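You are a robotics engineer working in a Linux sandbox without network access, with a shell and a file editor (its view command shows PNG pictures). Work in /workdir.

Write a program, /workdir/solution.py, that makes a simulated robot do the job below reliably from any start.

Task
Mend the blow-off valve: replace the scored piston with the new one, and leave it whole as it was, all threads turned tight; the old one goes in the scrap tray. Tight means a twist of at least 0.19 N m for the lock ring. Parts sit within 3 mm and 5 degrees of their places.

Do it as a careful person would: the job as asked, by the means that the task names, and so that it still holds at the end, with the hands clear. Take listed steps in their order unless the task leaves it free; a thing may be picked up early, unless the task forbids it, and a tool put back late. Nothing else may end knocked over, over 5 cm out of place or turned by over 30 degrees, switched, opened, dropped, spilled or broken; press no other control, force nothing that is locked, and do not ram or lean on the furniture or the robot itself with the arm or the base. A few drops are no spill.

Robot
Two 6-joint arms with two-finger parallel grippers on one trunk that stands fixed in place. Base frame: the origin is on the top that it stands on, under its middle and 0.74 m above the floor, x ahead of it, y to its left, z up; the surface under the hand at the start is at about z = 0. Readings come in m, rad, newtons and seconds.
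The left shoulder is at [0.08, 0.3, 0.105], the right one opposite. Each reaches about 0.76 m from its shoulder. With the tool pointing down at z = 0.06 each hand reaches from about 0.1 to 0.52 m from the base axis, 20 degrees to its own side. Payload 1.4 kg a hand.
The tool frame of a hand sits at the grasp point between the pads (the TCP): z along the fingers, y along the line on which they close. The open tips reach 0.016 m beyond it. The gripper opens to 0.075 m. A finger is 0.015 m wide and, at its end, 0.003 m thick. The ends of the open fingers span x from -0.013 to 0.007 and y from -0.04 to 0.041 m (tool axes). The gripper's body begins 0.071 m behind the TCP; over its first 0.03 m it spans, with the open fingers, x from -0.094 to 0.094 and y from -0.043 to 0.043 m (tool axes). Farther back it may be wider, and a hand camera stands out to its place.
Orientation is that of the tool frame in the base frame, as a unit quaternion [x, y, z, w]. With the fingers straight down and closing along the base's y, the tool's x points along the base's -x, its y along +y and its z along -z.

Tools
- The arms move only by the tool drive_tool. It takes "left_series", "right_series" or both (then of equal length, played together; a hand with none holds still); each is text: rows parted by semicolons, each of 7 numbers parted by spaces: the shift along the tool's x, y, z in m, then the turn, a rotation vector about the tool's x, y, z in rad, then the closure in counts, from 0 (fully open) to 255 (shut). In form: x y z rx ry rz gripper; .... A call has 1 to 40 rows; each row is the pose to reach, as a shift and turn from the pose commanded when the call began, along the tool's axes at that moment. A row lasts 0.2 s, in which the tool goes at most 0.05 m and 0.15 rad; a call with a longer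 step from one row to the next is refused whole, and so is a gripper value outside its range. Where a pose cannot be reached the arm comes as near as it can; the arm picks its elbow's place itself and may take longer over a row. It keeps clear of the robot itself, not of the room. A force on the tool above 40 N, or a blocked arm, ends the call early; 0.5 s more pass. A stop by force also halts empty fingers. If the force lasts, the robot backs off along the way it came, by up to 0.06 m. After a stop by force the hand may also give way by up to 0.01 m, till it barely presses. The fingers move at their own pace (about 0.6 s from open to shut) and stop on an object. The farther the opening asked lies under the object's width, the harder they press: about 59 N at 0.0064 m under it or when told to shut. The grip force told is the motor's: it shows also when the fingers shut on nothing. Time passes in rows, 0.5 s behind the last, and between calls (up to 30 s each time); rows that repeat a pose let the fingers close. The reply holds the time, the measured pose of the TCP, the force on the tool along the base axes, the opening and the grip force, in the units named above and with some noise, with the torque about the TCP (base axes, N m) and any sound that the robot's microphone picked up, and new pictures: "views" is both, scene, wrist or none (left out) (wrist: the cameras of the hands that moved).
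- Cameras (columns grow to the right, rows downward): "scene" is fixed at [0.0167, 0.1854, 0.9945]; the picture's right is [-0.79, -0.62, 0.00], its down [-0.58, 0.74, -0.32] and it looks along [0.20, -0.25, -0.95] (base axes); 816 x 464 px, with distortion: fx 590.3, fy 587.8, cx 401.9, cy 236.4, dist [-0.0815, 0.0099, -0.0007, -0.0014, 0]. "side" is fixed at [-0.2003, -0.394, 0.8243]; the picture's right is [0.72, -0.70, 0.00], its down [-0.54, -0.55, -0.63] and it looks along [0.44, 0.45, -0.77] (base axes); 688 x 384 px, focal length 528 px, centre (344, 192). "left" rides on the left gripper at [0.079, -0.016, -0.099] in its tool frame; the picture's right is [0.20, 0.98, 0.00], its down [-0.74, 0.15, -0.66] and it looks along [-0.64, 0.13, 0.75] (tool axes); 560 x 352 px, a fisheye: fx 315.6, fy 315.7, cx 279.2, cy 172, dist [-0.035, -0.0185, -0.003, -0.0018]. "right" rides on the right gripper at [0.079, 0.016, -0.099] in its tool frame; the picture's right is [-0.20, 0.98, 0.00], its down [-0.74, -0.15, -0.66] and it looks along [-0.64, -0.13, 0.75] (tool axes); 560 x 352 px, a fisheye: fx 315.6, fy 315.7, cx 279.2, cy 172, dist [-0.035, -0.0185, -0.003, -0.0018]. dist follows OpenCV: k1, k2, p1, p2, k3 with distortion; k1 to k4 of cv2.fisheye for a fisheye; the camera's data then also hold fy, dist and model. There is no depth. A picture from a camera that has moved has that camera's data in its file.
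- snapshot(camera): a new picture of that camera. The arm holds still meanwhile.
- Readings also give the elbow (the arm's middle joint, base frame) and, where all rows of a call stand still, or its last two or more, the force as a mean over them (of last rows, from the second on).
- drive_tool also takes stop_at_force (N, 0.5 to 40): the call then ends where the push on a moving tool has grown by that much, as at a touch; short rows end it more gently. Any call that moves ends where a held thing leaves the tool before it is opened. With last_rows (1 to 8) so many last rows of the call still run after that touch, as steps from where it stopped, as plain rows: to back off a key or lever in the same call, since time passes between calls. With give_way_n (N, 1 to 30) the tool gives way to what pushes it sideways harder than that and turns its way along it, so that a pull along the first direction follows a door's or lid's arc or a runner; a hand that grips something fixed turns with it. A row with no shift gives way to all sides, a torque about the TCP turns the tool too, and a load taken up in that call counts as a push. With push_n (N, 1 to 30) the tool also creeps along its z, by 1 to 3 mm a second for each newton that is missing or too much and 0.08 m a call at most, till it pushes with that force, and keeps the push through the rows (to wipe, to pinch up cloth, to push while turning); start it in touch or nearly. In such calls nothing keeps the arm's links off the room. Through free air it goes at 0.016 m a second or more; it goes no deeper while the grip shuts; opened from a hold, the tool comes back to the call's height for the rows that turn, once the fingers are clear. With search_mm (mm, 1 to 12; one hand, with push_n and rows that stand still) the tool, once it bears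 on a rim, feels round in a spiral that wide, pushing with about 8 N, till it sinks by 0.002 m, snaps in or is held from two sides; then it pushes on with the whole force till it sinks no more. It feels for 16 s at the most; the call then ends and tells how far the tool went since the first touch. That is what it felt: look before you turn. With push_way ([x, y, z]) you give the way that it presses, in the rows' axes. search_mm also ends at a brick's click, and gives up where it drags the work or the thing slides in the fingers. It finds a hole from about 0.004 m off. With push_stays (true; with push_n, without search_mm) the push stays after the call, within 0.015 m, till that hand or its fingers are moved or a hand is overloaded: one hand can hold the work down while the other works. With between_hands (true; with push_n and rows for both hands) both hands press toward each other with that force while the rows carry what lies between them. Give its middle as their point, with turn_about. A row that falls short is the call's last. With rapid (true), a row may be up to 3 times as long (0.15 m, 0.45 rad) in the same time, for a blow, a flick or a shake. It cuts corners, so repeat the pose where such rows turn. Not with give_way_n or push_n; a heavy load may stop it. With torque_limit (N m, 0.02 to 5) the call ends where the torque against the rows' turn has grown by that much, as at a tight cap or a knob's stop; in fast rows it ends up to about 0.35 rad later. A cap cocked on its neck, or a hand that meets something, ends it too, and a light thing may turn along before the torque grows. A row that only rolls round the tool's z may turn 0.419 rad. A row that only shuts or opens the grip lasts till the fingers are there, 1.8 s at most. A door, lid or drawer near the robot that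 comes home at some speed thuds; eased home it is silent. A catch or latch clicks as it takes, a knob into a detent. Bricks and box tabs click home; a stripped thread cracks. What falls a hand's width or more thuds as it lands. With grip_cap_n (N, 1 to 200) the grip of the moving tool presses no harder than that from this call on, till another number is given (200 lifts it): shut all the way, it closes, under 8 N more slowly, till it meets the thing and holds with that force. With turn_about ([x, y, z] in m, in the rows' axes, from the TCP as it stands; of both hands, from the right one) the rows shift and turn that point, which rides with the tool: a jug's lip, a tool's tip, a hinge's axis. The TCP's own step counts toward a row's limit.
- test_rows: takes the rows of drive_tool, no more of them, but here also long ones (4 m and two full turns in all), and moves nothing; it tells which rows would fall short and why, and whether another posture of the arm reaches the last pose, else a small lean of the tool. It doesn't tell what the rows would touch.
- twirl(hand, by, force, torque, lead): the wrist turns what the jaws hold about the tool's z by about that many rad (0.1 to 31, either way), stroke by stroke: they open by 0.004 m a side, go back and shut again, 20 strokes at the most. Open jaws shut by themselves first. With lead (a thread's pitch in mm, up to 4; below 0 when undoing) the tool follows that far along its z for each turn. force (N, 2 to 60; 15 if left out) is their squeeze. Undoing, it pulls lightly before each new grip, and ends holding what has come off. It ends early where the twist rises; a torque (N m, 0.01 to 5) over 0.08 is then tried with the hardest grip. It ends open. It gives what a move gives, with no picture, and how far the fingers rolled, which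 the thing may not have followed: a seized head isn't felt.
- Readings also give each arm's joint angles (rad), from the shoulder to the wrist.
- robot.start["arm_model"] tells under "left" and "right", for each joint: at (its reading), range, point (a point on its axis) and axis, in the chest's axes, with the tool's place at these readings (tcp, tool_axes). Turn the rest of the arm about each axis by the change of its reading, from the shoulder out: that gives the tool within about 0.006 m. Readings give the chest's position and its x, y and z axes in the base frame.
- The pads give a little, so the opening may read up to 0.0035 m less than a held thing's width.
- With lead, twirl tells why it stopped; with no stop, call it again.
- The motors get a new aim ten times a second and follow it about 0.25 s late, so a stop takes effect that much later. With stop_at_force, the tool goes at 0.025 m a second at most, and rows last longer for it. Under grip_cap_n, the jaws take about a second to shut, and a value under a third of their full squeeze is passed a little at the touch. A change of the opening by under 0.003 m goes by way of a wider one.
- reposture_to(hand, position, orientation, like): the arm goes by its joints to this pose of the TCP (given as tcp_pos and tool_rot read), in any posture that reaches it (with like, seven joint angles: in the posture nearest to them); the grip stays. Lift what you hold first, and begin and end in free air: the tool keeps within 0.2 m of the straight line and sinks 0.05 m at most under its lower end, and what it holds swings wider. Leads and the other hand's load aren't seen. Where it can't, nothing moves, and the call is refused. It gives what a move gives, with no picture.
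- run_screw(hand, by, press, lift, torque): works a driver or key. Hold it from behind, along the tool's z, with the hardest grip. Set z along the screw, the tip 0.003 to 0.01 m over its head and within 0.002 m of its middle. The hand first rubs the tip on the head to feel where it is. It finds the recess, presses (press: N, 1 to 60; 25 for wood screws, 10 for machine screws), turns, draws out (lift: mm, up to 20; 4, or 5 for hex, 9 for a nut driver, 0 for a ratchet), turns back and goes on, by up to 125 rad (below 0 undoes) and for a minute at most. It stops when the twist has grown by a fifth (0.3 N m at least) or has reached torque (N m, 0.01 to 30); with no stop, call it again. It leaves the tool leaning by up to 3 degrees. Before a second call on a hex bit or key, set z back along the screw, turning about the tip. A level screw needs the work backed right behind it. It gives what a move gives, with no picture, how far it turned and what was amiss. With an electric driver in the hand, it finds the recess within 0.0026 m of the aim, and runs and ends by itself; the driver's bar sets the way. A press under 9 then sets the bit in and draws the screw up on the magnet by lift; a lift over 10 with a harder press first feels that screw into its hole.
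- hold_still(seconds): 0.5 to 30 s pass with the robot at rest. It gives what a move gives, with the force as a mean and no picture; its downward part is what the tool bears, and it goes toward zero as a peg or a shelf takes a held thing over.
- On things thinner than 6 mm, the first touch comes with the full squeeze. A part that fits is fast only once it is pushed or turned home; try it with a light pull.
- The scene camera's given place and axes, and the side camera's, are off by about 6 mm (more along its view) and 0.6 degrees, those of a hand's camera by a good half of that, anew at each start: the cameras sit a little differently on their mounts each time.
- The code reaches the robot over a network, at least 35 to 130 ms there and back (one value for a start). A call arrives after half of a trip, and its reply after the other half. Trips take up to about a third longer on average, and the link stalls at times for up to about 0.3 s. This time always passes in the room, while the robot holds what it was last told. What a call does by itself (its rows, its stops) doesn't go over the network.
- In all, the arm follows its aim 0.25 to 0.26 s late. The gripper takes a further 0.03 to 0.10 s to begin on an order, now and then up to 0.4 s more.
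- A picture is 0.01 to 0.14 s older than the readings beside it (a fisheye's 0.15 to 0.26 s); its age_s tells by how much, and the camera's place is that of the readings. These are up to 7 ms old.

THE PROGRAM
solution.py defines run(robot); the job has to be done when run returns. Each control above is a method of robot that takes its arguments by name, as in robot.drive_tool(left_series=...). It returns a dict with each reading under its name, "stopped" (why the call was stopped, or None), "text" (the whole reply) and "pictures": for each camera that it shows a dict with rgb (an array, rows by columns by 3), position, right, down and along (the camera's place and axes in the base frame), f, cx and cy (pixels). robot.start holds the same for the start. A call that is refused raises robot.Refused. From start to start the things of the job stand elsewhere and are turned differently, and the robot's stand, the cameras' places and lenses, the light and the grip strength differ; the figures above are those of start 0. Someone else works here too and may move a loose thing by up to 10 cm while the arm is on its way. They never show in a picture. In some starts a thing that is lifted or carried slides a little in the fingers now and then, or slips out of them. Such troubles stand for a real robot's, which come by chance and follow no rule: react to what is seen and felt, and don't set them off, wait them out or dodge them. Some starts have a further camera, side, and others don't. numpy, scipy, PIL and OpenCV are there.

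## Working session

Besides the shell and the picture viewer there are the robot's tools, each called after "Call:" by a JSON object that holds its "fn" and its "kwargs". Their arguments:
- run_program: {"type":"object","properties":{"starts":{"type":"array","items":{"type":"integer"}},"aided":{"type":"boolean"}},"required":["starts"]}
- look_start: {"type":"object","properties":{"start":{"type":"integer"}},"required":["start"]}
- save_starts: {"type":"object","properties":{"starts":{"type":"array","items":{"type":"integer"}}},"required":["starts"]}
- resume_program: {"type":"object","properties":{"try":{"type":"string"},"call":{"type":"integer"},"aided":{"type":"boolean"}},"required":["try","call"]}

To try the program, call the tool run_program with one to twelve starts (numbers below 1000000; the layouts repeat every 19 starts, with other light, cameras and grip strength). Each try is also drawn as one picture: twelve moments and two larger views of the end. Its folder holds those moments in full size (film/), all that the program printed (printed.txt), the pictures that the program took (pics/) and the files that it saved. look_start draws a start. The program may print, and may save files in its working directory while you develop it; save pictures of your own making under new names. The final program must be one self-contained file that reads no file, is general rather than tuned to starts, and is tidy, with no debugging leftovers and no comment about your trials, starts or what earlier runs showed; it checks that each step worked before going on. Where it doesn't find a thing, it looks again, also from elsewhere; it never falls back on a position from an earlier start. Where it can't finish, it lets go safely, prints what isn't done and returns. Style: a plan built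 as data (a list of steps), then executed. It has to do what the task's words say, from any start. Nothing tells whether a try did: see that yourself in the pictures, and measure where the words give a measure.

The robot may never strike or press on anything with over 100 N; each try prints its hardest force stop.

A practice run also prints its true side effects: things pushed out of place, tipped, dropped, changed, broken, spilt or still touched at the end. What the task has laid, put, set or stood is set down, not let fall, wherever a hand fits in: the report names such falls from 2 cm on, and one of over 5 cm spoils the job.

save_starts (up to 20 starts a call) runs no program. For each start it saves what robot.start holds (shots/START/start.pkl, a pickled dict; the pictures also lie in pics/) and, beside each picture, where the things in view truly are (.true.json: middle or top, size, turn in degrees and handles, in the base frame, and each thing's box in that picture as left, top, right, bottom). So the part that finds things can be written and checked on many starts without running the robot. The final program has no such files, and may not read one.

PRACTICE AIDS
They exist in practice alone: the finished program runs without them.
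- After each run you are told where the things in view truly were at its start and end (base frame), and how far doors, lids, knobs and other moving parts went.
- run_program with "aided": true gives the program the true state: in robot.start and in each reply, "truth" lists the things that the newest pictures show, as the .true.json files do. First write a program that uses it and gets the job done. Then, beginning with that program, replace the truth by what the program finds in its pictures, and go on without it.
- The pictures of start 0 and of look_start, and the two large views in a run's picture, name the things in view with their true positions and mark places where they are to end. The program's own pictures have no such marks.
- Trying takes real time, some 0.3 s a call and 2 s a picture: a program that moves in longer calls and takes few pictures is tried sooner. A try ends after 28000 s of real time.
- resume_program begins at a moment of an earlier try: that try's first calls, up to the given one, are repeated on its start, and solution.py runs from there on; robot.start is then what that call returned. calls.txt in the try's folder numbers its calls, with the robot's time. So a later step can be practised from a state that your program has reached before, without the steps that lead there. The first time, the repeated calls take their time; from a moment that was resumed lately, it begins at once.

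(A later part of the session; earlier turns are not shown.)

```bash
cd /workdir && cat src/c_parts.py src/c_spot.py
```

```text
# ---------------------------------------------------------------- the valve and its parts (mm)

BODY = [Slab(49.6, 64.6, 1, 9.6, 36, (9.6, 1)), Slab(24.3, 40.4, 9.6, 15.7, 18, (15.7,)), Horn(),
        *(Turned([(3.75, 9.6, 0), (3.75, 11.9, 8)], at=(41 * a, 56 * b), flank=0) for a in (1, -1) for b in (1, -1)),
        Turned([(22.3, 15.7, 30), (22.3, 49.4, 0)]),
        Turned([(22.5, 49.4, 30), (22.8, 61.5, 40)], bore=19.2, marks=[(19.2, 61.5, 40)])]
WHOLE = BODY + [Turned([(28.5, 52.5, 40), (28.5, 71.2, 40)]),
                Turned([(18.5, 71, 0), (18.5, 104.6, 36), (15, 108, 30), (3, 108, 0), (3, 119, 0)])]
TRAY = [Slab(65, 50, 29.9, 30, 30, (30,))]
TRAY_FLOOR = 0.004
PITCH = 0.0015


class Part:
    """A loose part, its origin in the middle of its underside. It is gripped `grip` above that,
    where it is `width` wide. On the valve it sits at height `home`, and on its way there it is
    lined up at each of the heights `gates`, the first of which is clear of the valve. Unscrewed,
    it rests `rest` above its home. In a picture, at least the share `fill` of it has its tint."""

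    def __init__(self, name, tint, shape, width, grip, home, gates, rest=0.0, fill=0.6):
        self.name, self.tint, self.shape, self.fill = name, tint, shape, fill
        self.width, self.grip, self.home, self.gates = width * MM, grip * MM, home * MM, np.array(gates) * MM
        self.rest = rest * MM
        self.outline = np.vstack([solid.outline[:, :2] for solid in shape])
        self.radius, self.height = self.outline.max(0)


PISTON = [Turned([(15.8, 0.5, 40), (15.8, 25.7, 40), (8, 25.8, 0), (8, 28.5, 0), (5.8, 28.6, 0), (5.8, 53.5, 16)], flank=10)]
RING = Part("lock ring", "dark",
            [Turned([(28.7, 0.5, 48), (28.7, 18.8, 48)], bore=23, marks=[(23, 0.5, 36)]),
             Turned([(28.7, 15, 0), (28.7, 18.8, 0)], bore=19.2, marks=[(19.2, 18.8, 36)])],
            57, 19, 52, (124, 97), rest=5, fill=0.5)
DOME = Part("dome", "grey",
            [Turned([(18.5, 0, 0), (18.5, 6, 0), (22.7, 6, 0), (22.7, 9.2, 40), (18.4, 9.2, 30), (18.5, 48.7, 36),
                     (15, 52, 30), (3, 52, 0), (3, 63, 0)])],
            36.5, 33, 56, (105, 66), fill=0.2)
SEAT = Part("spring seat", "red", [Turned([(8, 0, 0), (8, 3, 0), (13.7, 3.1, 40), (13.7, 14.5, 40)])],
            27.3, 19.5, 85, (92,))
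SPRING = Part("spring", "yellow", [Turned([(12.2, 1, 40), (12.2, 32, 40)], bore=8.7, marks=[(8.7, 32, 30)], flank=12)],
              24.4, 28, 56, (89, 63), fill=0.45)
OLD_PISTON = Part("scored piston", "dark", PISTON, 11.3, 49, 30, (67, 60))
NEW_PISTON = Part("new piston", "yellow", PISTON, 11.3, 49, 30, (67, 60))


# ---------------------------------------------------------------- finding things by colour and outline

MAT = np.array([0.37, 0.50, 0.39], np.float32)


def tints(view):
    """Masks by colour, once the light has been evened out on the green mat."""
    image = cv2.GaussianBlur(view.rgb.astype(np.float32) / 255, (0, 0), 0.9)
    hue, sat, value = cv2.split(cv2.cvtColor(image, cv2.COLOR_RGB2HSV))
    green = (abs(hue - 125) < 50) & (sat > 0.13) & (sat < 0.6) & (value > 0.2)
    if green.mean() > 0.02:
        hue, sat, value = cv2.split(cv2.cvtColor(image * MAT / np.median(image[green], 0), cv2.COLOR_RGB2HSV))
    masks = {"mat": (abs(hue - 128) < 35) & (sat > 0.15) & (sat < 0.5) & (value > 0.2),
             "red": (abs(hue - 180) > 162) & (sat > 0.5) & (value > 0.13),
             "yellow": (abs(hue - 47) < 24) & (sat > 0.5) & (value > 0.13),
             "grey": (sat < 0.15) & (value > 0.3),
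             "white": (sat < 0.25) & (value > 0.68)}
    masks["dark"] = (value < 0.27) & ~masks["mat"] & ~masks["red"] & ~(masks["yellow"] & (value > 0.2))
    masks["metal"] = ~(masks["mat"] | masks["red"] | masks["yellow"])
    return {name: mask & ~view.hidden for name, mask in masks.items()}


def disc(radius):
    return cv2.getStructuringElement(cv2.MORPH_ELLIPSE, (2 * int(radius) + 1,) * 2)


def patches(view, mask, level, close, thin):
    """The mask as seen from above on a level, with gaps closed and thin things dropped: the
    outline of each patch (m), largest first."""
    cell, corner = 0.002, np.array([-0.1, -0.65])
    x, y = np.meshgrid(np.arange(450) * cell + corner[0], np.arange(650) * cell + corner[1])
    uv = view.project(np.dstack([x, y, 0 * x + level])).astype(np.float32)
    plan = cv2.remap(mask.astype(np.uint8), uv[..., 0], uv[..., 1], cv2.INTER_NEAREST)
    plan = cv2.morphologyEx(plan, cv2.MORPH_CLOSE, disc(close / cell))
    plan = cv2.morphologyEx(plan, cv2.MORPH_OPEN, np.ones((int(thin / cell) + 1,) * 2, np.uint8))
    outlines = sorted(cv2.findContours(plan, cv2.RETR_EXTERNAL, cv2.CHAIN_APPROX_NONE)[0], key=cv2.contourArea)
    return [(outline[:, 0] * cell + corner).astype(np.float32) for outline in outlines[::-1]]


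def oblong(outline):
    """The rectangle round an outline: its pose, with x along the long side, and its two sides."""
    (x, y), sides, angle = cv2.minAreaRect(outline)
    return pose([x, y, 0], turn((angle + 90 * (sides[1] > sides[0])) * DEG * UP)), max(sides), min(sides)


def find_valve(view):
    fits = []
    for outline in patches(view, tints(view)["metal"], 0.01, 0.006, 0.05):
        T, length, breadth = oblong(outline)
        if 0.1 < length < 0.2 and 0.075 < breadth < 0.16 and T[0, 3] > 0.11:
            fits += [fit_shape(view, WHOLE, T @ pose(R=turn(yaw * UP)), [0.02, 0.02, 1e-4, 1e-4, 1e-4, 0.1],
                               reach=12, blurs=(1.5, 1, 0.7, 0.6))
                     for yaw in np.arange(-2, 3) * 0.12 + np.pi / 2]
    return max([(None, 0.5), *fits], key=lambda fit: fit[1])[0]


def find_tray(view):
    for outline in patches(view, tints(view)["red"], 0.028, 0.006, 0.04):
        T, length, breadth = oblong(outline)
        if 0.115 < length < 0.165 and 0.085 < breadth < 0.135:
            return fit_shape(view, TRAY, T, [0.01, 0.01, 1e-4, 1e-4, 1e-4, 0.05], blurs=(2.5, 1.5, 1))[0]
    return None


def find_leaflet(view):
    """The ends of the leaflet's lower edge."""
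    for outline in patches(view, tints(view)["white"], 0, 0.008, 0.006):
        if cv2.contourArea(outline) > 0.015 and 0.22 < outline[:, 0].min() < 0.6:
            corners = cv2.approxPolyDP(cv2.convexHull(outline), 0.01, True)[:, 0]
            sides = [(a, b) for a, b in zip(corners, np.roll(corners, -1, 0)) if abs(a[1] - b[1]) > 0.2 and a[0] + b[0] < 1.3]
            if sides:
                return sorted(min(sides, key=lambda side: side[0][0] + side[1][0]), key=lambda end: end[1])
    return None


def silhouette(view, part, T):
    mask = np.zeros(view.hidden.shape, np.uint8)
    a = np.arange(16) * np.pi / 8
    circles = [view.project(carry(T, np.c_[r * np.cos(a), r * np.sin(a), 0 * a + z])) for r, z in part.outline]
    for pair in zip(circles, circles[1:]):
        cv2.fillConvexPoly(mask, cv2.convexHull(np.round(16 * np.vstack(pair)).astype(np.int32)), 1, shift=4)
    return mask


def coloured(view, mask, part, T):
    """The share of the part's outline that has its colour, and the share of a seam round it."""
    inside = silhouette(view, part, T)
    seam = cv2.dilate(inside, disc(5)) > cv2.dilate(inside, disc(2))
    inside, seam = (inside > 0) & ~view.hidden, seam & ~view.hidden
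    return mask[inside].sum() / max(inside.sum(), 30), mask[seam].sum() / max(seam.sum(), 30)


ON_TABLE = np.array([0.01, 0.01, 0.002, 0.015, 0.015, 1e-3])


def fit_standing(view, part, guess, others):
    scale = view.focal[0] / norm(guess[:3, 3] - view.eye)
    return fit_shape(view, part.shape, guess, ON_TABLE, others, reach=int(scale * part.radius * 0.7) + 2,
                     blurs=(2.5, 1.5, 0.9, 0.7) if view.fisheye else (1.2, 0.7))[:2]


def find_part(view, part, allowed, others=()):
    """The pose of a part that stands on the table at a point that is `allowed`."""
    mask = tints(view)[part.tint]
    count, _, stats, middles = cv2.connectedComponentsWithStats(
        cv2.morphologyEx(mask.astype(np.uint8), cv2.MORPH_OPEN, np.ones((3, 3), np.uint8)))
    fits = [(0.5, None)]
    for area, middle in zip(stats[1:, 4], middles[1:]):
        if view.rays(middle)[2] < -0.3:
            T = at_height(pose(view.on_level(middle, part.height * (0.8 if part is DOME else 0.45))), 0)
            if allowed(T[:3, 3]) and 0.12 < area / (silhouette(view, part, T).sum() + 1) < 1.8:
                T, support = fit_standing(view, part, T, others)
                share, seam = coloured(view, mask, part, T)
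                if share > part.fill and seam < 0.5:
                    fits.append((support, T))
    return max(fits, key=lambda fit: fit[0])[1]


def find_again(view, part, point, others):
    """The pose of a part that should stand near a point."""
    T, support = fit_standing(view, part, pose(point), others)
    if support < 0.62:
        T = find_part(view, part, lambda p: norm(p[:2] - point[:2]) < 0.035, others)
    if T is None:
        raise Mishap(f"the {part.name} does not stand where it should")
    return T


def find_hold(view, part, expected, spread, others):
    """Where a part sits in the fingers, in the hand's frame. It may have slid down or swung."""
    T, support, _ = fit_shape(view, part.shape, expected, spread, others)
    if support < 0.68:
        fits = [fit_shape(view, part.shape, pose([expected[0, 3], 0, z], turn([0, swing, 0]) @ UPRIGHT),
                          [0.003, 0.001, 0.004, 0.01, 0.1, 1e-3], others)
                for z in np.arange(part.grip - 0.004, part.height + 0.018, 0.004) for swing in (0, 0.2, -0.2)]
        slid, better, _ = max(fits, key=lambda fit: fit[1])
        if better > support + 0.1:
            return slid, better
    return T, support
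```

```bash
cd /workdir && cat src/d_hand.py src/e_room.py
```

```text
# ---------------------------------------------------------------- one arm with its hand

OPEN = 0.075
TIP = 0.016
# Outlines of the finger next to the camera and of the other one: x, outward from the pad, z (mm).
FINGERS = np.array([
    [[5.3, 24.8, -51.0], [5.45, 7.66, -10.2], [5.4, 2.7, 17.66], [4.84, 0, 16.74], [-11.45, 0, 11.25], [-31.67, 0, -26.58]],
    [[5.88, 24.41, -51.22], [6.17, 7.1, -10.61], [6.3, 2.2, 16.12], [5.26, 0, 16.4], [-6.63, 0, 15.95], [-33.95, 0, -20.16]],
])


class Chain:
    """Forward and inverse kinematics from the robot's arm model."""

    def __init__(self, model, chest):
        used = norm(model["axis"], axis=1) > 0.5
        self.used = used
        self.rest = np.array(model["at"])[used]
        self.low, self.high = np.array(model["range"])[used].T
        self.points = carry(chest, np.array(model["point"])[used])
        self.axes = np.array(model["axis"])[used] @ chest[:3, :3].T
        self.axes /= norm(self.axes, axis=1, keepdims=True)
        self.tool = chest @ pose(model["tcp"], Rotation.from_matrix(np.array(model["tool_axes"]).T).as_matrix())

    def forward(self, q):
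        """The tool's pose and its Jacobian."""
        T, axes, points = np.eye(4), [], []
        for angle, axis, point in zip(q - self.rest, self.axes, self.points):
            axes.append(T[:3, :3] @ axis)
            points.append(carry(T, point))
            R = turn(angle * axis)
            T = T @ pose(point - R @ point, R)
        T = T @ self.tool
        return T, np.c_[np.cross(axes, T[:3, 3] - np.array(points)), axes].T

    def inverse(self, target):
        """Joint angles for a pose, their limits ignored; None where it is out of reach."""
        q = self.rest.copy()
        offset = target[:2, 3] - self.points[0, :2]
        bearing = np.arctan2(offset[1], offset[0])
        q[0] = bearing * self.axes[0, 2]
        q[5] = wrap(yaw_of(target) - bearing) * self.axes[5, 2]
        for _ in range(40):
            T, J = self.forward(q)
            miss = gap(target, T)
            if norm(miss) < 1e-5:
                return q
            step = np.linalg.solve(J.T @ J + 1e-5 * np.eye(6), J.T @ miss)
            q = q + step * min(1, 0.4 / abs(step).max())
        return None


class Hand:
    """Moves in true poses. What the motors read is corrected by joint offsets and a shift,
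    both learnt from the camera's fixes on the valve, and by what the last fix left over."""

    OFFSET_SPREAD = np.r_[np.array([2, 0.4, 0.4, 3.5, 2.5, 2.5]) * DEG, 0.025, 0.025, 0.015]
    JIGGLE = np.array([1, 1, -1, 1, 1, -1]) * 0.001
    FIX_SPREAD = np.r_[np.array([0.7, 0.7, 0.7]) * MM, np.array([0.2, 0.2, 0.25]) * DEG]

    def __init__(self, link, name):
        self.link, self.name = link, name
        self.side = 1 if name == "left" else -1
        state = link.state
        chest = pose(state["chest position"], np.array(state["chest axes"]).T)
        self.chain = Chain(state["arm_model"][name], chest)
        self.base = self.chain.points[0] * [1, 1, 0]
        self.mount = inv(self.read()) @ View(state["pictures"][name]).T
        self.closure, self.aim = 0, self.read()
        self.offsets, self.leftover = np.zeros(9), np.zeros(6)
        self.information = np.diag(self.OFFSET_SPREAD ** -2)
        self.evidence = np.zeros(9)
        self._learn(self.read(), np.array([0.012, 0.012, 0.006, 1, 1, 1]))

    # ---- readings

    def reading(self, key):
        return self.link.state[f"{self.name}_{key}"]

    @property
    def width(self):
        return self.reading("width")

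    @property
    def empty(self):
        return self.closure < 255 or self.width < 0.003

    @property
    def joints(self):
        return np.array(self.reading("joint angles"))[self.chain.used]

    def read(self):
        return pose(self.reading("tcp_pos"), Rotation.from_quat(self.reading("tool_rot")).as_matrix())

    def _modelled(self):
        q = self.joints
        bend = self.chain.forward(q + self.offsets[:6])[0] @ inv(self.chain.forward(q)[0])
        return shifted(bend @ self.read(), self.offsets[6:])

    @property
    def T(self):
        """Where the tool truly is, as far as is known."""
        return nudge(self._modelled(), self.leftover)

    def _learn(self, true, spread):
        H = np.c_[self.chain.forward(self.joints + self.offsets[:6])[1], np.eye(6)[:, :3]]
        seen = gap(true, self._modelled()) + H @ self.offsets
        self.information += H.T / spread ** 2 @ H
        self.evidence += H.T / spread ** 2 @ seen
        self.offsets = np.linalg.solve(self.information, self.evidence)

    def fix(self, true, spread=0.0):
        self._learn(true, np.hypot(self.FIX_SPREAD, spread))
        self.leftover = gap(true, self._modelled())

    def joints_for(self, target):
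        q = self.chain.inverse(shifted(nudge(target, -self.leftover), -self.offsets[6:]))
        return None if q is None else q - self.offsets[:6]

    def slack(self, target):
        """How far (rad) the joints stay from their ends at a pose; below 0 it is out of reach."""
        q = self.joints_for(target)
        return -1.0 if q is None else min((q - self.chain.low).min(), (self.chain.high - q).min())

    def bearing(self, point):
        return np.arctan2(point[1] - self.base[1], point[0] - self.base[0])

    # ---- camera

    def _finger(self, which, outline):
        sign = (1 - 2 * which) * -self.side
        outline = np.array(outline) * MM
        return outline * [1, sign, 1] + [0, sign * self.width / 2, 0]

    def find_mount(self):
        """Finds where the camera sits on the hand from the outlines of the open fingers."""
        view = self.link.picture(self.name).placed(self.mount)
        edges = [line(a, b, count, 0.12) for which in (0, 1)
                 for points in [self._finger(which, FINGERS[which])]
                 for a, b, count in zip(points, points[1:], (14, 8, 2, 4, 20))]
        P, D = np.vstack([e[0] for e in edges]), np.vstack([e[1] for e in edges])
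        start = search_edges(view, P, D, 24, zooms=(0.94, 0.97, 1, 1.03, 1.06))
        start = pose(carry(start, P.mean(0)) - P.mean(0))
        T, support, _ = fit_edges(view, lambda T: (carry(T, P), D @ T[:3, :3].T), start, np.eye(4),
                                  [0.004] * 3 + [0.2 * DEG] * 3, blurs=(5, 3, 2, 1.2, 0.7, 0.5))
        if support > 0.6:
            self.mount = inv(T) @ self.mount
        return support > 0.6

    def look(self):
        view = self.link.picture(self.name).placed(self.mount)
        covered = np.zeros(view.hidden.shape, np.uint8)
        for which, finger in enumerate(FINGERS):
            for inner in [*finger[4:], [-58, 0, -70]], [[6, 0, -70]]:
                points = self._finger(which, [[6, 28, -75], [6, 27, -56], *finger[:4], *inner, [6, 0, -85]])
                border = np.vstack([line(a, b, 5, 0)[0] for a, b in zip(points, np.roll(points, -1, 0))])
                cv2.fillPoly(covered, [np.round(view.project(border)).astype(np.int32)], 1)
        covered[int(view.project([0.03, 0, -0.062])[1]):] = 1
        view.hidden = cv2.dilate(covered, np.ones((7, 7), np.uint8)) > 0
        return view.placed(self.T @ self.mount)

    # ---- motion

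    def rows(self, poses, **options):
        """Plays poses given relative to the present command."""
        rows = [" ".join(f"{x:.5f}" for x in gap(T, np.eye(4))) + f" {self.closure}" for T in poses]
        reply = self.link.call("drive_tool", **{f"{self.name}_series": ";".join(rows)}, **options)
        self.aim = self.read() if reply["stopped"] else self.aim @ poses[-1]
        if reply["stopped"]:
            raise Mishap(reply["stopped"])
        if self.closure == 255 and self.empty:
            raise Mishap("the fingers have shut on nothing")

    def _as_read(self, target):
        """The pose to command for a true one. Where the wrist bends no farther, the hand goes
        lower if it is close to the arm's base; else its tips swing outward."""
        close = norm(target[:2, 3] - self.base[:2]) < 0.16
        relief = np.r_[0, 0, -0.25, 0, 0, 0] if close else np.r_[0, 0, 0, np.cross(heading(self.bearing(target[:3, 3])), UP)]
        for _ in range(20):
            q = self.joints_for(target)
            excess = 0.05 if q is None else q[3] - self.chain.high[3] + 0.02
            if excess <= 0:
                return self.chain.forward(q)[0]
            target = nudge(target, (excess + 0.003) * relief)
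        raise Mishap(f"the {self.name} hand cannot reach {np.round(target[:3, 3], 2)}")

    def follow(self, targets, step=0.025, jiggle=False):
        """Commands a line through true poses, on from the last command. A jiggle at its end
        shakes the joints out of their friction, so that they land where they are told."""
        path = [self.aim]
        for target in targets:
            start, way = path[-1], gap(self._as_read(target), path[-1])
            count = int(max(1, np.ceil(norm(way[:3]) / step), np.ceil(norm(way[3:]) / 0.14)))
            path += [nudge(start, way * (i + 1) / count) for i in range(count)]
        end = path[-1]
        if jiggle:
            q = self.chain.inverse(end)
            path += [self.chain.forward(q + swing * self.JIGGLE)[0] for swing in (16, -12, 8, -4)]
        path = path[1:] + [end]
        for first in range(0, len(path), 40):
            self.rows([inv(self.aim) @ T for T in path[first:first + 40]])

    def settle(self, *targets, within=1.5 * MM, **options):
        """Lands on the last target, in free air. What the arm sags under its command is made up for."""
        for _ in range(3):
            self.follow(targets, jiggle=True, **options)
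            targets, miss = targets[-1:], gap(targets[-1], self.T)
            lag = gap(self.read(), self.aim)
            self.aim = nudge(self.aim, 0.8 * lag * min(1, 0.005 / (norm(lag[:3]) + 1e-9)))
            if norm(miss[:2]) < within and abs(miss[2]) < 1.5 * within:
                return True
        return False

    def jaws(self, width, **options):
        self.closure = int(np.clip(round(255 * (1 - width / OPEN)), 0, 255))
        self.rows([np.eye(4)], **options)


class Link:
    """The robot, with its newest readings."""

    def __init__(self, robot):
        self.robot, self.state = robot, dict(robot.start)

    def call(self, name, **arguments):
        try:
            reply = getattr(self.robot, name)(**arguments)
        except self.robot.Refused as refusal:
            raise Mishap(str(refusal))
        self.state.update({key: value for key, value in reply.items() if key != "pictures"})
        return reply

    def picture(self, camera):
        return View(self.call("snapshot", camera=camera)["pictures"][camera])


# ---------------------------------------------------------------- what stands where

class Block:
    """An obstacle: a box whose upright edges are rounded outward by `radius`."""

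    def __init__(self, T, half, radius=0.0):
        self.inverse, self.half, self.radius = inv(T), np.array(half), radius

    def distance(self, points):
        q = abs(carry(self.inverse, points)) - self.half
        across = norm(np.maximum(q[..., :2], 0), axis=-1) + np.minimum(q[..., :2].max(-1), 0) - self.radius
        return np.hypot(np.maximum(across, 0), np.maximum(q[..., 2], 0)) + np.minimum(np.maximum(across, q[..., 2]), 0)


def post(point, radius, height):
    return Block(pose([point[0], point[1], 0]), (0, 0, height), radius)


def hand_points(opening):
    """Points on the outside of a hand, in its tool frame."""
    half = opening / MM / 2
    fingers = [[x, side * y, z] for z, back, thick in ((16, -8, 3), (0, -20, 6), (-20, -35, 12), (-40, -60, 21), (-65, -94, 28))
               for x in np.linspace(6, back, 4) for y in (half, half + thick) for side in (1, -1)]
    body = [[x, y, z] for x in (6, -44, -94) for y in (-45, 0, 45) for z in (-71, -100)]
    wrist = [[r * np.cos(a) - 44, r * np.sin(a), z] for r, z in ((35, -140), (70, -200), (70, -240)) for a in np.arange(8) * np.pi / 4]
    camera = [[x, y, z] for x in (60, 97) for y in (-34, 0, 34) for z in (-85, -120)]
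    return np.array(fingers + body + wrist + camera) * MM


class Bench:
    """Where things were last seen."""

    LEAFLET_LEAN, LEAFLET_HEIGHT = 27 * DEG, 0.3

    def __init__(self, bases):
        self.bases = bases
        self.valve = self.tray = self.leaflet = None
        self.stack = [OLD_PISTON, SPRING, SEAT, DOME, RING]
        self.loose = {}

    @property
    def axis(self):
        return self.valve[:3, 3]

    @property
    def top(self):
        return max([0.062] + [part.home + part.height for part in self.stack])

    def on_valve(self, part, lift=0.0):
        return shifted(self.valve, (part.home + lift) * UP)

    def bodies(self, but=None):
        return ([(part.shape, self.on_valve(part)) for part in self.stack if part is not but]
                + [(part.shape, T) for part, T in self.loose.items() if part is not but])

    def obstacles(self, but=()):
        blocks = [post((0, 0), 0.055, 0.08), post((0, 0), 0.04, 0.6)]
        for base in self.bases:
            blocks += [post(base, 0.045, 0.15), Block(pose(base), (0.04, 0.105, 0.012))]
        if self.valve is not None:
            blocks.append(Block(self.valve, (0.05, 0.065, 0.016)))
            if "valve" not in but:
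                blocks += [post(self.axis, 0.029, self.top), Block(self.valve, (0.053, 0.017, 0.05))]
        if self.tray is not None and "tray" not in but:
            blocks.append(Block(self.tray, (0.066, 0.051, 0.03)))
        if self.leaflet is not None:
            a, b = self.leaflet
            R = turn(np.arctan2(a[0] - b[0], b[1] - a[1]) * UP) @ turn([0, self.LEAFLET_LEAN, 0])
            face = pose(np.r_[(a + b) / 2, 0], R) @ pose([0.1, 0, 0])
            blocks.append(Block(face, (0.1, norm(a - b) / 2, self.LEAFLET_HEIGHT)))
        return blocks + [post(T[:3, 3], part.radius, part.height) for part, T in self.loose.items() if part not in but]

    def open_ground(self, point):
        """Whether a point lies where the hands work and nothing known stands."""
        taken = [T[:2, 3] for T in self.loose.values()] + ([] if self.valve is None else [self.axis[:2]])
        return (point[0] > 0.03 and min(norm(point - base) for base in self.bases) < 0.52
                and all(norm(point[:2] - p) > 0.022 for p in taken))

    def clearance(self, poses, opening, but=()):
        points = np.vstack([carry(T, hand_points(opening)) for T in poses])
        return min(block.distance(points).min() for block in self.obstacles(but))
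```

```bash
cd /workdir && sed -n 1,290p src/f_job.py
```

```text
# ---------------------------------------------------------------- the job

CRUISE = 0.155
SWING = 1.4                 # half a stroke on the lock ring
SQUEEZE = 35
INSET = 0.0015              # a part is gripped this far toward the broad side of the fingers
RISING, TIGHT, AT_STOP = 0.22, 0.3, 0.55        # twist as read, with the joints' friction in it (N m)


def gripping(part, point, yaw):
    """The hand's pose for gripping a part that stands on a point."""
    return downward(point + part.grip * UP - INSET * heading(yaw), yaw)


def opening(part):
    return min(OPEN, part.width + 0.022)


class Job:
    def __init__(self, robot):
        self.link = Link(robot)
        self.hands = [Hand(self.link, name) for name in ("left", "right")]
        self.bench = Bench([hand.base for hand in self.hands])
        self.hand = self.main = self.held = self.hold = self.gripped = None
        self.trained = set()

    # ---- getting about

    def travel(self, target, but=()):
        """Up to the cruising height, round the arm's base by the clearest arc, and down to the target."""
        hand = self.hand
        height = max(CRUISE, self.bench.top + 0.012 + (self.hold[2, 3] if self.held else 0))

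        def polar(T):
            bearing = hand.bearing(T[:3, 3])
            return np.array([norm(T[:2, 3] - hand.base[:2]), bearing, wrap(yaw_of(T) - bearing)])

        def arc(limit):
            a, b = polar(hand.T), polar(target)
            corners = [a, np.r_[np.clip(a[0], 0.17, limit), a[1:]], np.r_[np.clip(b[0], 0.17, limit), b[1:]], b]
            steps = [p + (q - p) * t for p, q in zip(corners, corners[1:])
                     for t in np.linspace(0, 1, 1 + int(np.ceil(abs((q - p) / [0.03, 0.1, 0.14]).max())))[1:]]
            return [downward(hand.base + r * heading(bearing) + height * UP, bearing + roll) for r, bearing, roll in [a, *steps]]

        path = max((arc(limit) for limit in (1, 0.32, 0.28, 0.24, 0.2)),
                   key=lambda path: min(self.bench.clearance(path, hand.width, but), 0.02))
        hand.settle(*path, target, within=0.004)

    def rise(self, z):
        self.hand.follow([at_height(downward(self.hand.T[:3, 3], yaw_of(self.hand.T)), z)], step=0.012)

    def park(self):
        hand = self.hand
        if hand is not None:
            self.travel(downward(hand.base + 0.24 * heading(1.2 * hand.side) + CRUISE * UP, 1.2 * hand.side))
            self.hand = None

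    def switch(self, hand):
        if hand is not self.hand:
            self.park()
            self.hand = hand

    def use(self, hand):
        self.switch(hand)
        if hand.name not in self.trained:
            self.train()

    def stance(self, hand, part, point, lifts, but):
        """How well (1 at best, below 0 not at all) a hand can grip a part over a point, and at which yaw."""
        bearing, best = hand.bearing(point), (-9.0, 0.0)
        for roll in sorted(np.linspace(-1.8, 1.8, 13), key=abs):
            if best[0] < 1 - 0.1 * abs(roll):
                poses = [gripping(part, point + z * UP, bearing + roll) for z in lifts]
                room = self.bench.clearance(poses, opening(part), but) / 0.02
                best = max(best, (min(1, room, *(hand.slack(T) / 0.12 for T in poses)) - 0.1 * abs(roll), bearing + roll))
        return best

    def stance_at_valve(self, hand, part):
        return self.stance(hand, part, self.bench.axis, (part.home, part.gates[0]), ["valve"])

    def stance_at(self, hand, part, point, but=()):
        return self.stance(hand, part, point, (0, 0.03), [part, *but])

    def best_hand(self, part, point, but=()):
        """The hand that does best both at the valve and at a point, and how well."""
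        scores = [min(self.stance_at_valve(hand, part)[0], self.stance_at(hand, part, point, but)[0]) for hand in self.hands]
        return max(zip(self.hands, scores), key=lambda pair: pair[1] + 0.2 * (pair[0] is self.hand))

    def free_spot(self, part, hands):
        """The place nearest the valve where the part can stand and these hands can get at it."""
        bench = self.bench
        grid = np.array([[x, y, 0] for x in np.arange(0.08, 0.45, 0.015) for y in np.arange(-0.55, 0.55, 0.015)])
        room = np.min([block.distance(grid) for block in bench.obstacles([part])], 0) - part.radius
        cost = norm(grid - bench.axis, axis=1) + 6 * np.maximum(0.05 - room, 0)
        for hand in hands:
            cost += 4 * np.maximum(abs(norm(grid - hand.base, axis=1) - 0.26) - 0.08, 0)
        order = [i for i in np.argsort(cost) if room[i] > 0.02][:40]
        for least in 0.85, 0.5, 0.1:
            for i in order:
                if all(self.stance_at(hand, part, grid[i])[0] > least for hand in hands):
                    return grid[i]
        raise Trouble(f"there is no room for the {part.name}")

    # ---- seeing

    def views(self):
        """Pictures of the bench: from the fixed cameras, then from the hands all round their reach."""
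        self.park()
        for camera in "scene", "side", "scene":
            if camera in self.link.state["pictures"]:
                yield self.link.picture(camera)
        for hand in self.hands:
            self.switch(hand)
            for bearing, roll in (0.6, 0), (0, 0), (-0.6, 0), (-1.2, 0), (-1.0, -0.9), (-0.2, -1.5), (-0.8, 1.5):
                self.travel(downward(hand.base + 0.2 * heading(bearing * hand.side) + CRUISE * UP, (bearing + roll) * hand.side))
                yield hand.look()

    def search(self, name, find):
        for view in self.views():
            found = find(view)
            if found is not None:
                return found
        raise Trouble(f"the {name} is nowhere to be seen")

    def locate(self, part):
        """Finds a part that is not in the fingers: in its place on the valve, or on the table."""
        bench = self.bench
        bench.loose.pop(part, None)
        if part in bench.stack or self.hand is not None and norm(self.hand.T[:2, 3] - bench.axis[:2]) < 0.06:
            self.use(self.main)
            self.travel(downward(bench.axis + CRUISE * UP, self.stance_at_valve(self.hand, part)[1]), ["valve"])
            view = self.look()
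            bench.stack = [other for other in bench.stack if other is not part]
            if self.lift_of(part, view) is not None:
                bench.stack.append(part)
                return
        bench.loose[part] = self.search(part.name, lambda view: find_part(view, part, bench.open_ground, bench.bodies()))

    def train(self):
        """Learns where a hand truly is by looking at the valve from several sides."""
        hand, point = self.hand, self.bench.axis
        bearing, mounted, fixes = hand.bearing(point), False, 0
        hand.jaws(OPEN)
        for back, roll, z in (0.08, 0, 0.155), (0.075, 0.9, 0.14), (0.075, -0.9, 0.14), (0.05, 0, 0.155):
            target = downward(point - back * heading(bearing + roll) + z * UP, bearing + roll)
            if fixes and self.bench.clearance([target], OPEN) < 0.015:
                continue
            self.travel(target)
            mounted = mounted or hand.find_mount()
            fixes += self.look(wide=not fixes, must=False) is not None
        if not fixes:
            raise Mishap(f"the {hand.name} hand's camera does not find the valve")
        self.trained.add(hand.name)

    def look(self, wide=False, must=True):
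        """A hand's picture at the valve; it corrects the hand's pose and that of what it holds."""
        hand, bench = self.hand, self.bench
        for wide in wide, True:
            view = hand.look()
            others = bench.bodies()
            if self.held:
                self.check_hold(view)
                others.append((self.held.shape, hand.T @ self.hold))
            if wide:
                T, support, _ = fit_shape(view, WHOLE if RING in bench.stack else BODY, bench.valve, [0.02] * 3 + [0.1] * 3,
                                          others, reach=70, turns=(-0.07, 0, 0.07), zooms=(0.92, 1, 1.08))
            else:
                T, support, _ = fit_shape(view, BODY, bench.valve, [0.003] * 3 + [0.01] * 3, others, reach=10)
            if support > 0.5:
                hand.fix(bench.valve @ inv(T) @ hand.T)
                return view.placed(hand.T @ hand.mount)
        if must:
            raise Mishap("the valve is not where it should be")
        return None

    def check_hold(self, view):
        """The first picture of a grip tells how far ahead the part sits, later ones whether it has slid."""
        hand, first = self.hand, self.gripped is None
        others = [(shape, inv(hand.T) @ T) for shape, T in [(BODY, self.bench.valve), *self.bench.bodies()]]
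        spread = [0.003, 0.001, 0.001, 0.01, 0.02, 1e-3] if first else [0.0012, 0.001, 0.003, 0.01, 0.03, 1e-3]
        T, support = find_hold(view.placed(hand.mount), self.held, self.hold if first else self.gripped, spread, others)
        if support > 0.4:
            self.hold = T
        if first or norm(gap(self.hold, self.gripped)[:3]) > 0.004:
            self.gripped = self.hold

    @property
    def slid(self):
        return self.hold[2, 3] - self.held.grip > 0.005 or -self.hold[2, 2] < np.cos(5 * DEG)

    def lift_of(self, part, view):
        """How far above its place on the valve a part is seen to sit; None if it does not sit there."""
        bench = self.bench
        others = [(BODY, bench.valve), *bench.bodies(but=part)]
        T, support, _ = max((fit_shape(view, part.shape, bench.on_valve(part, lift), [0.001, 0.001, 0.003, 0.03, 0.03, 1e-3], others)
                             for lift in (0, 0.004)), key=lambda fit: fit[1])
        miss = gap(T, bench.on_valve(part))
        if support > 0.5 and norm(miss[:2]) < 0.003 and tilt_of(T) < 4 * DEG and -0.003 < miss[2] < part.rest + 0.003:
            return miss[2]
        return None

    def check_tray(self, view):
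        part = self.held or OLD_PISTON
        T = self.hand.T @ self.hold if self.held else self.bench.loose[part]
        tray, support, _ = fit_shape(view, TRAY, self.bench.tray, [0.01, 0.01, 0.003, 0.01, 0.01, 0.05], [(part.shape, T)], reach=30)
        if support < 0.55 or norm(tray[:2, 3] - T[:2, 3]) > 0.025:
            self.bench.tray = None
            raise Mishap("the scrap tray is not where it should be")

    def line_up(self, target, within):
        """Brings the hand to a pose at the valve, by sight. `target` gives the pose after each look."""
        for _ in range(3):
            self.hand.settle(target(), within=1.5 * within, step=0.012)
            self.look()
            miss = gap(target(), self.hand.T)
            if norm(miss[:2]) < within and abs(miss[2]) < 2 * within:
                break

    # ---- gripping and letting go

    def grip(self, part, T):
        """Shuts the fingers on a part that stands at T."""
        hand = self.hand
        hand.jaws(0, grip_cap_n=SQUEEZE)
        if not -0.004 < hand.width - part.width < 0.002:
            raise Mishap(f"the fingers did not close on the {part.name}")
        hold = inv(hand.T) @ T
        lean = np.arctan2(hold[0, 2], -hold[2, 2])
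        self.held, self.gripped = part, None
        self.hold = pose([hold[0, 3], 0, hold[2, 3]], turn([0, -lean, 0]) @ UPRIGHT)

    def release(self):
        part, self.held = self.held, None
        self.hand.jaws(opening(part))

    def placing(self, point, yaw):
        """The hand's pose that stands the held part upright on a point."""
        return pose(point, turn(yaw * UP)) @ inv(self.hold)

    def touch_down(self, target):
        """Lowers the hand to the target, or as far as it takes for what it holds to bear on something.
        The soft arm presses by a few newtons only. Returns how far above the target the hand has stopped."""
        hand, floor = self.hand, target[2, 3] - 0.005
        for _ in range(14):
            z = hand.T[2, 3]
            goal = max(z - 0.011, min(floor, z - 0.005))
            hand.follow([at_height(target, goal)], step=0.004, jiggle=True)
            if hand.T[2, 3] > goal + 0.003 and z - hand.T[2, 3] < (0.001 if hand.T[2, 3] > target[2, 3] + 0.002 else 1):
                break
        return hand.T[2, 3] - target[2, 3]

    def ease(self, target):
        """Takes the push off, so that the hand stays where it is when it lets go."""
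        self.hand.follow([at_height(target, self.hand.T[2, 3] - 0.001)])

    # ---- at the table

    def pick_up(self, part, hand):
        self.use(hand)
        bench = self.bench
        point = bench.loose[part][:3, 3]
        yaw = self.stance_at(hand, part, point)[1]
        self.travel(downward(point - 0.015 * heading(yaw) + 0.11 * UP, yaw))
        hand.jaws(opening(part))
        hover = part.height + 0.025 - part.grip
        for _ in range(6):
            point = find_again(hand.look(), part, point, bench.bodies(but=part))[:3, 3]
            miss = gap(gripping(part, point, yaw), hand.T)
            if norm(miss[:3]) < 0.002:
                break
            if norm(miss[:2]) > 0.005:
                self.rise(max(hand.T[2, 3], part.grip + hover))
            hand.settle(gripping(part, point + hover * (norm(miss[:2]) > 0.005) * UP, yaw), step=0.012)
        self.grip(part, pose(point))
        del bench.loose[part]
        self.check_hold(hand.look())
        self.rise(hand.T[2, 3] + 0.025)

    def set_down(self, point, in_tray=False):
        hand, part, bench = self.hand, self.held, self.bench
        but = ["tray"] * in_tray
        yaw = self.stance_at(hand, part, point, but)[1]
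        self.travel(self.placing(point + 0.04 * UP, yaw), but)
        view = hand.look()
        self.check_hold(view)
        if in_tray:
            self.check_tray(view)
        hand.follow([self.placing(point + 0.006 * UP, yaw)], step=0.008)
        if self.touch_down(self.placing(point, yaw)) > 0.008:
            self.check_hold(hand.look())
```

```bash
cd /workdir && sed -n 290,530p src/f_job.py; cat src/dev.py exp.py mk.sh
```

```text
            self.check_hold(hand.look())
            if self.touch_down(self.placing(point, yaw)) > 0.008:
                raise Mishap(f"something is in the way of the {part.name}")
        self.ease(self.placing(point, yaw))
        bench.loose[part] = pose((hand.T @ self.hold)[:3, 3])
        self.release()
        self.rise(max(0.1, point[2] + part.height + 0.04))
        view = hand.look()
        bench.loose[part] = find_again(view, part, bench.loose[part][:3, 3], bench.bodies(but=part))
        if in_tray:
            self.check_tray(view)

    # ---- at the valve

    def take_off(self, part, hand):
        self.use(hand)
        bench = self.bench
        yaw = hand.bearing(bench.axis) - SWING if part is RING else self.stance_at_valve(hand, part)[1]
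        self.travel(gripping(part, bench.axis + (part.gates[0] + 0.005) * UP, yaw), ["valve"])
        hand.jaws(opening(part))
        view = self.look()
        if part is RING:
            self.unscrew(part, self.ring_lift(view))
        else:
            self.line_up(lambda: gripping(part, bench.axis + part.home * UP, yaw), 0.0012)
            self.grip(part, bench.on_valve(part))
        bench.stack.remove(part)
        self.look()
        yaw = yaw_of(hand.T)
        hand.follow([self.placing(bench.axis + (part.gates[0] + 0.008) * UP, yaw)], step=0.005)
        self.look()
        if self.slid:
            self.lower_in(part, yaw)
            raise Mishap(f"the {part.name} slid in the fingers")

    def lower_in(self, part, yaw):
        """Lowers the held part into its place, feeling round for it if need be, and lets go."""
        hand, bench = self.hand, self.bench
        for z in part.gates:
            if z < (hand.T @ self.hold)[2, 3] + 0.004:
                self.line_up(lambda: self.placing(bench.axis + z * UP, yaw), 0.0008)
        for radius in 0, 0.002, 0.004:
            seated = self.placing(bench.axis + (part.home + part.rest) * UP, yaw)
            if radius:
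                hand.follow([shifted(at_height(seated, hand.T[2, 3] - 0.005), radius * heading(a)) for a in np.arange(17) * np.pi / 8])
            self.touch_down(seated)
            self.ease(seated)
            self.look()
            if (hand.T @ self.hold)[2, 3] < part.home + part.rest + 0.0022:
                break
        else:
            raise Mishap(f"the {part.name} does not go into its place")
        self.release()
        bench.stack.append(part)
        self.rise(part.home + part.height + 0.03)
        if self.lift_of(part, self.look()) is None:
            raise Mishap(f"the {part.name} does not sit in its place")

    def ring_lift(self, view):
        return np.clip(self.lift_of(RING, view) or 0, 0, RING.rest)

    def on_ring(self, roll, lift):
        axis = self.bench.axis
        return gripping(RING, axis + (RING.home + lift) * UP, self.hand.bearing(axis) + roll)

    def regrip_ring(self, roll, lift):
        """Swings the open hand round to a roll and grips the ring."""
        now = wrap(yaw_of(self.hand.T) - self.hand.bearing(self.bench.axis))
        if abs(now - roll) > 0.5:
            self.hand.follow([self.on_ring(r, lift + 0.002) for r in np.linspace(now, roll, 22)])
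        self.line_up(lambda: self.on_ring(roll, lift), 0.0012)
        self.grip(RING, self.bench.on_valve(RING, lift))

    def unscrew(self, ring, lift):
        """Turns the ring stroke by stroke, till it comes along with a light pull."""
        hand, gain = self.hand, PITCH * SWING / np.pi
        for _ in range(16):
            self.regrip_ring(-SWING, lift)
            hand.follow([self.on_ring(SWING * (2 * t - 1), lift + gain * t) for t in np.linspace(0, 1, 22)[1:]])
            lift = min(lift + gain, ring.rest)
            low = hand.T[2, 3]
            hand.follow([self.on_ring(SWING, lift + 0.016)], step=0.004)
            if hand.T[2, 3] - low > 0.005:
                return
            hand.follow([self.on_ring(SWING, lift)], step=0.008)
            self.release()
        raise Trouble("the lock ring does not come off")

    def tighten(self, ring, lift):
        """Turns the ring down in short steps, and shorter ones once the twist rises, till it is at its stop."""
        hand, twists = self.hand, [0.0]
        for _ in range(16):
            self.regrip_ring(SWING, lift)
            roll, floor = SWING, hand.T[2, 3] - ring.home - ring.grip - 0.003
            while roll > 0.01 - SWING:
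                steps = np.array([0.07] if max(twists[-2:]) > RISING else [0.14, 0.28])
                hand.follow([self.on_ring(r, floor) for r in roll - steps])
                roll -= steps[-1]
                twists.append(hand.reading("ft_torque")[2])
                if twists[-1] > AT_STOP and twists[-2] > RISING or min(twists[-8:]) > TIGHT:
                    self.release()
                    return
            lift = max(0, lift - PITCH * SWING / np.pi)
            self.release()
        raise Mishap("the lock ring does not come tight")

    # ---- the steps of the plan

    def survey(self, new_part):
        """Takes both arms out of the way and finds the valve, the tray, the leaflet and the new part."""
        bench = self.bench
        for hand in self.hands:
            self.hand, T = hand, hand.T
            hand.follow([shifted(T, (0.22 - norm(T[:2, 3] - hand.base[:2])) * heading(hand.bearing(T[:3, 3])) + 0.02 * UP)])
            self.park()
        for view in self.views():
            for name, find in ("valve", find_valve), ("tray", find_tray), ("leaflet", find_leaflet):
                if getattr(bench, name) is None:
                    setattr(bench, name, find(view))
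            if bench.valve is not None and bench.tray is not None and (bench.leaflet is not None or view.fisheye):
                break
        else:
            raise Trouble("the valve or the scrap tray is nowhere to be seen")
        self.main = min(self.hands, key=lambda hand: norm(hand.base - bench.axis))
        self.locate(new_part)

    def lay_aside(self, part):
        if part in self.bench.stack:
            self.take_off(part, self.main)
            self.set_down(self.free_spot(part, [self.main]))

    def scrap(self, part):
        point = self.bench.tray[:3, 3] + TRAY_FLOOR * UP
        hand, score = self.best_hand(part, point, ["tray"])
        if part in self.bench.stack and score > 0.1:
            self.take_off(part, hand)
        else:
            self.lay_aside(part)
            self.fetch(part, max(self.hands, key=lambda hand: self.stance_at(hand, part, point, ["tray"])[0]))
        self.set_down(point, in_tray=True)

    def fetch(self, part, hand):
        """Picks a part up with this hand; the other one moves it first where that is better."""
        helper = self.hands[hand is self.hands[0]]
        own, other = (self.stance_at(h, part, self.bench.loose[part][:3, 3])[0] for h in (hand, helper))
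        if own < 0.1 and other > own + 0.1:
            self.pick_up(part, helper)
            self.set_down(self.free_spot(part, self.hands))
        self.pick_up(part, hand)

    def put_on(self, part):
        bench = self.bench
        if part not in bench.stack:
            hand, score = self.best_hand(part, bench.loose[part][:3, 3])
            self.fetch(part, hand if score > 0.1 else self.main)
            yaw = self.stance_at_valve(self.hand, part)[1]
            self.travel(self.placing(bench.axis + (part.gates[0] + 0.012) * UP, yaw), ["valve"])
            self.look()
            if self.slid:
                raise Mishap(f"the {part.name} slid in the fingers")
            self.lower_in(part, yaw)

    def screw_on(self, ring):
        self.put_on(ring)
        self.use(self.main)
        self.travel(self.on_ring(SWING, 0.075), ["valve"])
        self.hand.jaws(OPEN)
        self.tighten(ring, self.ring_lift(self.look()))
        self.rise(CRUISE)
        lift = self.lift_of(ring, self.look())
        if lift is None or lift > 0.002:
            self.lay_aside(ring)
            raise Mishap("the lock ring was not home")

    def withdraw(self, _):
        self.park()

    # ---- after a mishap

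    def free_hand(self):
        """Stands what the hand carries on a free spot, or else just opens it. Tells if it stood something."""
        hand = self.hand
        if self.held and self.held not in self.bench.stack and not hand.empty:
            self.rise(max(hand.T[2, 3], self.bench.top + 0.012 + self.hold[2, 3]))
            self.set_down(self.free_spot(self.held, [hand]))
            return True
        if hand is not None and hand.closure == 255:
            self.held = None
            hand.jaws(max(hand.width + 0.015, 0.035))
        return False

    def recover(self, part):
        if self.main is not None:
            if not self.free_hand():
                self.locate(part)
            if self.bench.tray is None:
                self.bench.tray = self.search("scrap tray", find_tray)


PLAN = [
    ("survey", NEW_PISTON),
    ("lay_aside", RING),
    ("lay_aside", DOME),
    ("lay_aside", SEAT),
    ("lay_aside", SPRING),
    ("scrap", OLD_PISTON),
    ("put_on", NEW_PISTON),
    ("put_on", SPRING),
    ("put_on", SEAT),
    ("put_on", DOME),
    ("screw_on", RING),
    ("withdraw", RING),
]
ATTEMPTS = 6


def carry_out(job, action, part):
    for attempt in range(ATTEMPTS):
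        try:
            if attempt:
                job.recover(part)
            return getattr(job, action)(part)
        except Mishap as mishap:
            print(f"{action} ({part.name}): {mishap}")
    raise Trouble(f"{ATTEMPTS} attempts failed")


def run(robot):
    job = Job(robot)
    for index, step in enumerate(PLAN):
        try:
            carry_out(job, *step)
        except Trouble as trouble:
            print(f"Giving up: {trouble}. Not done:", ", ".join(f"{action} ({part.name})" for action, part in PLAN[index:]))
            for tidy in job.free_hand, job.free_hand, job.park:
                try:
                    tidy()
                except Trouble as trouble:
                    print(f"While letting go: {trouble}")
            return
    print("The valve is whole again with the new piston; the scored one is in the scrap tray.")
import pickle as _pk, sys as _sys, os as _os, time as _time, traceback as _tb, types as _types
np.set_printoptions(precision=1,suppress=True,linewidth=250)
_out=open('out.txt','w',buffering=1)
_J=[None];_t0=_time.time()
_print=print
def say(*a): _print(*a,file=_out)
def print(*a): _print(*a);say('!!',*a)
_NAMES={'lock ring':'lock ring','dome':'valve dome','spring seat':'spring seat','spring':'piston spring','scored piston':'scored piston','new piston':'new piston'}
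class Rec:
    "logs every call"
    def __init__(s,robot): s._r=robot; s.start=robot.start; s.Refused=robot.Refused; s.n=0; s.f=open('log.pkl','wb'); _pk.dump({k:v for k,v in robot.start.items() if k!='pictures'},s.f)
    def __getattr__(s,name):
        def f(**kw):
            s.n+=1
            r=getattr(s._r,name)(**kw); _pk.dump((s.n,name,kw,{k:v for k,v in r.items() if k!='pictures'},{c:{k:v for k,v in p.items() if k!='rgb'} for c,p in r.get('pictures',{}).items()}),s.f); s.f.flush()
            if r.get('stopped'): say('   #',s.n,name,'STOP',r['stopped'][:110 if 'as much as was asked' not in r['stopped'] else 60])
            x=[l for l in r['text'].split('\n') if not l.startswith(('left','right','chest','time_s','taken','stopped'))]
            if x: say('   #',s.n,name,'TEXT',x)
            return r
        return f
def _v0():
    b=_J[0].bench
    return np.zeros(3) if b.valve is None else b.valve[:3,3]
def show(h,tag=''):
    T=h.T;p=T[:3,3]-_v0();j=_J[0]
    say('#%d'%h.link.robot.n,tag,'t%.0f'%h.link.state['time_s'],h.name[0],p*1000,'tilt',T[:2,2]/DEG,'roll %.0f'%(wrap(yaw_of(T)-h.bearing(T[:3,3]))/DEG),'F',h.reading('wrist_force'),'Tz',h.reading('ft_torque')[2],'w %.1f'%(h.width*1000),h.reading('finger_force'),*(('part',((T@j.hold)[:3,3]-_v0())*1e3) if j.held else ()))
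def _reg(): _sys.modules.setdefault(__name__,_types.ModuleType(__name__)).__dict__.update({k:v for k,v in globals().items() if isinstance(v,type)})
_PARTS={k:v for k,v in globals().items() if isinstance(v,Part)}
class _P(_pk.Pickler):
    def persistent_id(s,o): return next((k for k,v in _PARTS.items() if v is o),None)
class _U(_pk.Unpickler):
    def persistent_load(s,k): return _PARTS[k]
def keep(job,step,tag=''):
    link=job.link;r=link.robot;link.robot=None;st=link.state;link.state={k:(v if k!='pictures' else dict.fromkeys(v)) for k,v in st.items()}
    _reg();_P(open('state_%d.pkl'%r.n,'wb')).dump((job,step));link.robot=r;link.state=st;say('kept',r.n,tag)
def restore(robot,run,n):
    _reg();job,step=_U(open(f'/workdir/runs/{run}/state_{n}.pkl','rb')).load();job.link.robot=Rec(robot);job.link.robot.n=n;_J[0]=job;return job,step
def truth(L,name=None):
    d={t['name']:t for t in L.state.get('truth',[]) if 'centre' in t and not any(n in t['name'] for n in ('leaf','tub','aero'))}
    return d.get(_NAMES.get(name,name)) if name else d
def tr(L,*names):
    say('      truth',' | '.join('%s %s y%.0f t%.0f'%(k,(np.array(t['centre'])*1e3).round().astype(int),t['yaw'],t['tilt']) for k,t in truth(L).items() if not names or k in [_NAMES.get(n,n) for n in names]))
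def dump_view(view,link,tag,**more):
    d=dict(view.__dict__);d.pop('image');d.update(more);d['truth']=truth(link);_os.makedirs('views',exist_ok=True);_pk.dump(d,open('views/%04d_%s.pkl'%(link.robot.n,tag),'wb'))
K6=np.array([1e3,1e3,1e3,57.3,57.3,57.3])
def _wrap(owner,name,after=None,before=None):
    f=getattr(owner,name) if owner else globals()[name]
    def g(*a,**k):
        if before: before(*a,**k)
        r=f(*a,**k)
        if after: after(r,*a,**k)
        return r
    if owner: setattr(owner,name,g)
    else: globals()[name]=g
_last={}
def _fit(r,view,shape,expected,*a,**k):
    _last['fit']=r
    if (view.fisheye or shape is not WHOLE) and not (len(a) and len(a[0]) and abs(a[0][4]-0.1)<1e-9 and a[0][0]==0.003):
        nm='valve' if shape is BODY or shape is WHOLE else next((p.name for p in _PARTS.values() if p.shape is shape),'?')
        say('      fit',nm,'%.2f'%r[1],gap(r[0],expected)*K6,'at',r[0][:3,3]*1e3 if nm!='valve' else '')
_wrap(None,'fit_shape',_fit)
_wrap(None,'coloured',lambda r,v,m,p,*a,**k:say('      colour',p.name,'%.2f %.2f'%r))
for _n in 'find_part','find_again': _wrap(None,_n,lambda r,v,p,*a,**k:(say('      found',p.name,None if r is None else r[:3,3]*1e3),tr(_J[0].link,p.name)))
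_wrap(Job,'lift_of',lambda r,j,p,v:(say('      lift_of',p.name,r),tr(j.link,p.name)))
_wrap(Job,'check_hold',lambda r,j,v:say('      hold',j.hold[:3,3]*1e3,'lean %.1f'%(np.arctan2(j.hold[0,2],-j.hold[2,2])/DEG)))
def _look(r,h):
    j=_J[0];dump_view(r,h.link,h.name[0]+'_'+(j.held.name.replace(' ','') if j.held else ''),mount=h.mount,V=j.bench.valve,hold=j.hold if j.held else None,held=j.held.name if j.held else None,stack=[p.name for p in j.bench.stack],width=h.width,loose={p.name:T for p,T in j.bench.loose.items()})
    if j.held: tr(h.link,j.held.name)
_wrap(Hand,'look',_look)
_wrap(Link,'picture',lambda r,L,camera:dump_view(r,L,camera) if camera in('scene','side') else None)
_wrap(Hand,'rows',lambda r,h,poses,**k:show(h,'%d%s'%(len(poses),' '+str(k) if k else '')))
_wrap(Hand,'find_mount',lambda r,h:say('mount',r,h.mount[:3,3]*1e3))
_wrap(Job,'stance',lambda r,j,h,p,*a,**k:_last.update(stance=r))
for _n in ('train','take_off','lower_in','set_down','pick_up','park','touch_down','release','grip','recover','locate','tighten','free_hand'):
    if hasattr(Job,_n): _wrap(Job,_n,before=lambda j,*a,_n=_n,**k:say('--',_n,*[x.name for x in a if isinstance(x,(Part,Hand))]))
def play(job,first=0,last=99):
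    for i,(name,*args) in list(enumerate(PLAN))[first:last]:
        keep(job,i);say('==',i,name,*[a.name for a in args],'real %.0f cpu %.0f'%(_time.time()-_t0,_time.process_time()))
        carry_out(job,name,*args)
    keep(job,min(last,len(PLAN)));say('== end real %.0f cpu %.0f'%(_time.time()-_t0,_time.process_time()))
def fresh(robot):
    _J[0]=Job(Rec(robot));return _J[0]
def guarded(f):
    def run(robot):
        try: f(robot)
        except Exception: say(_tb.format_exc());print(_tb.format_exc()[-100:])
    return run
@guarded
def run(robot):
    play(fresh(robot))
cat src/[a-z]_*.py src/dev.py ${1:-exp.py} > solution.py
```

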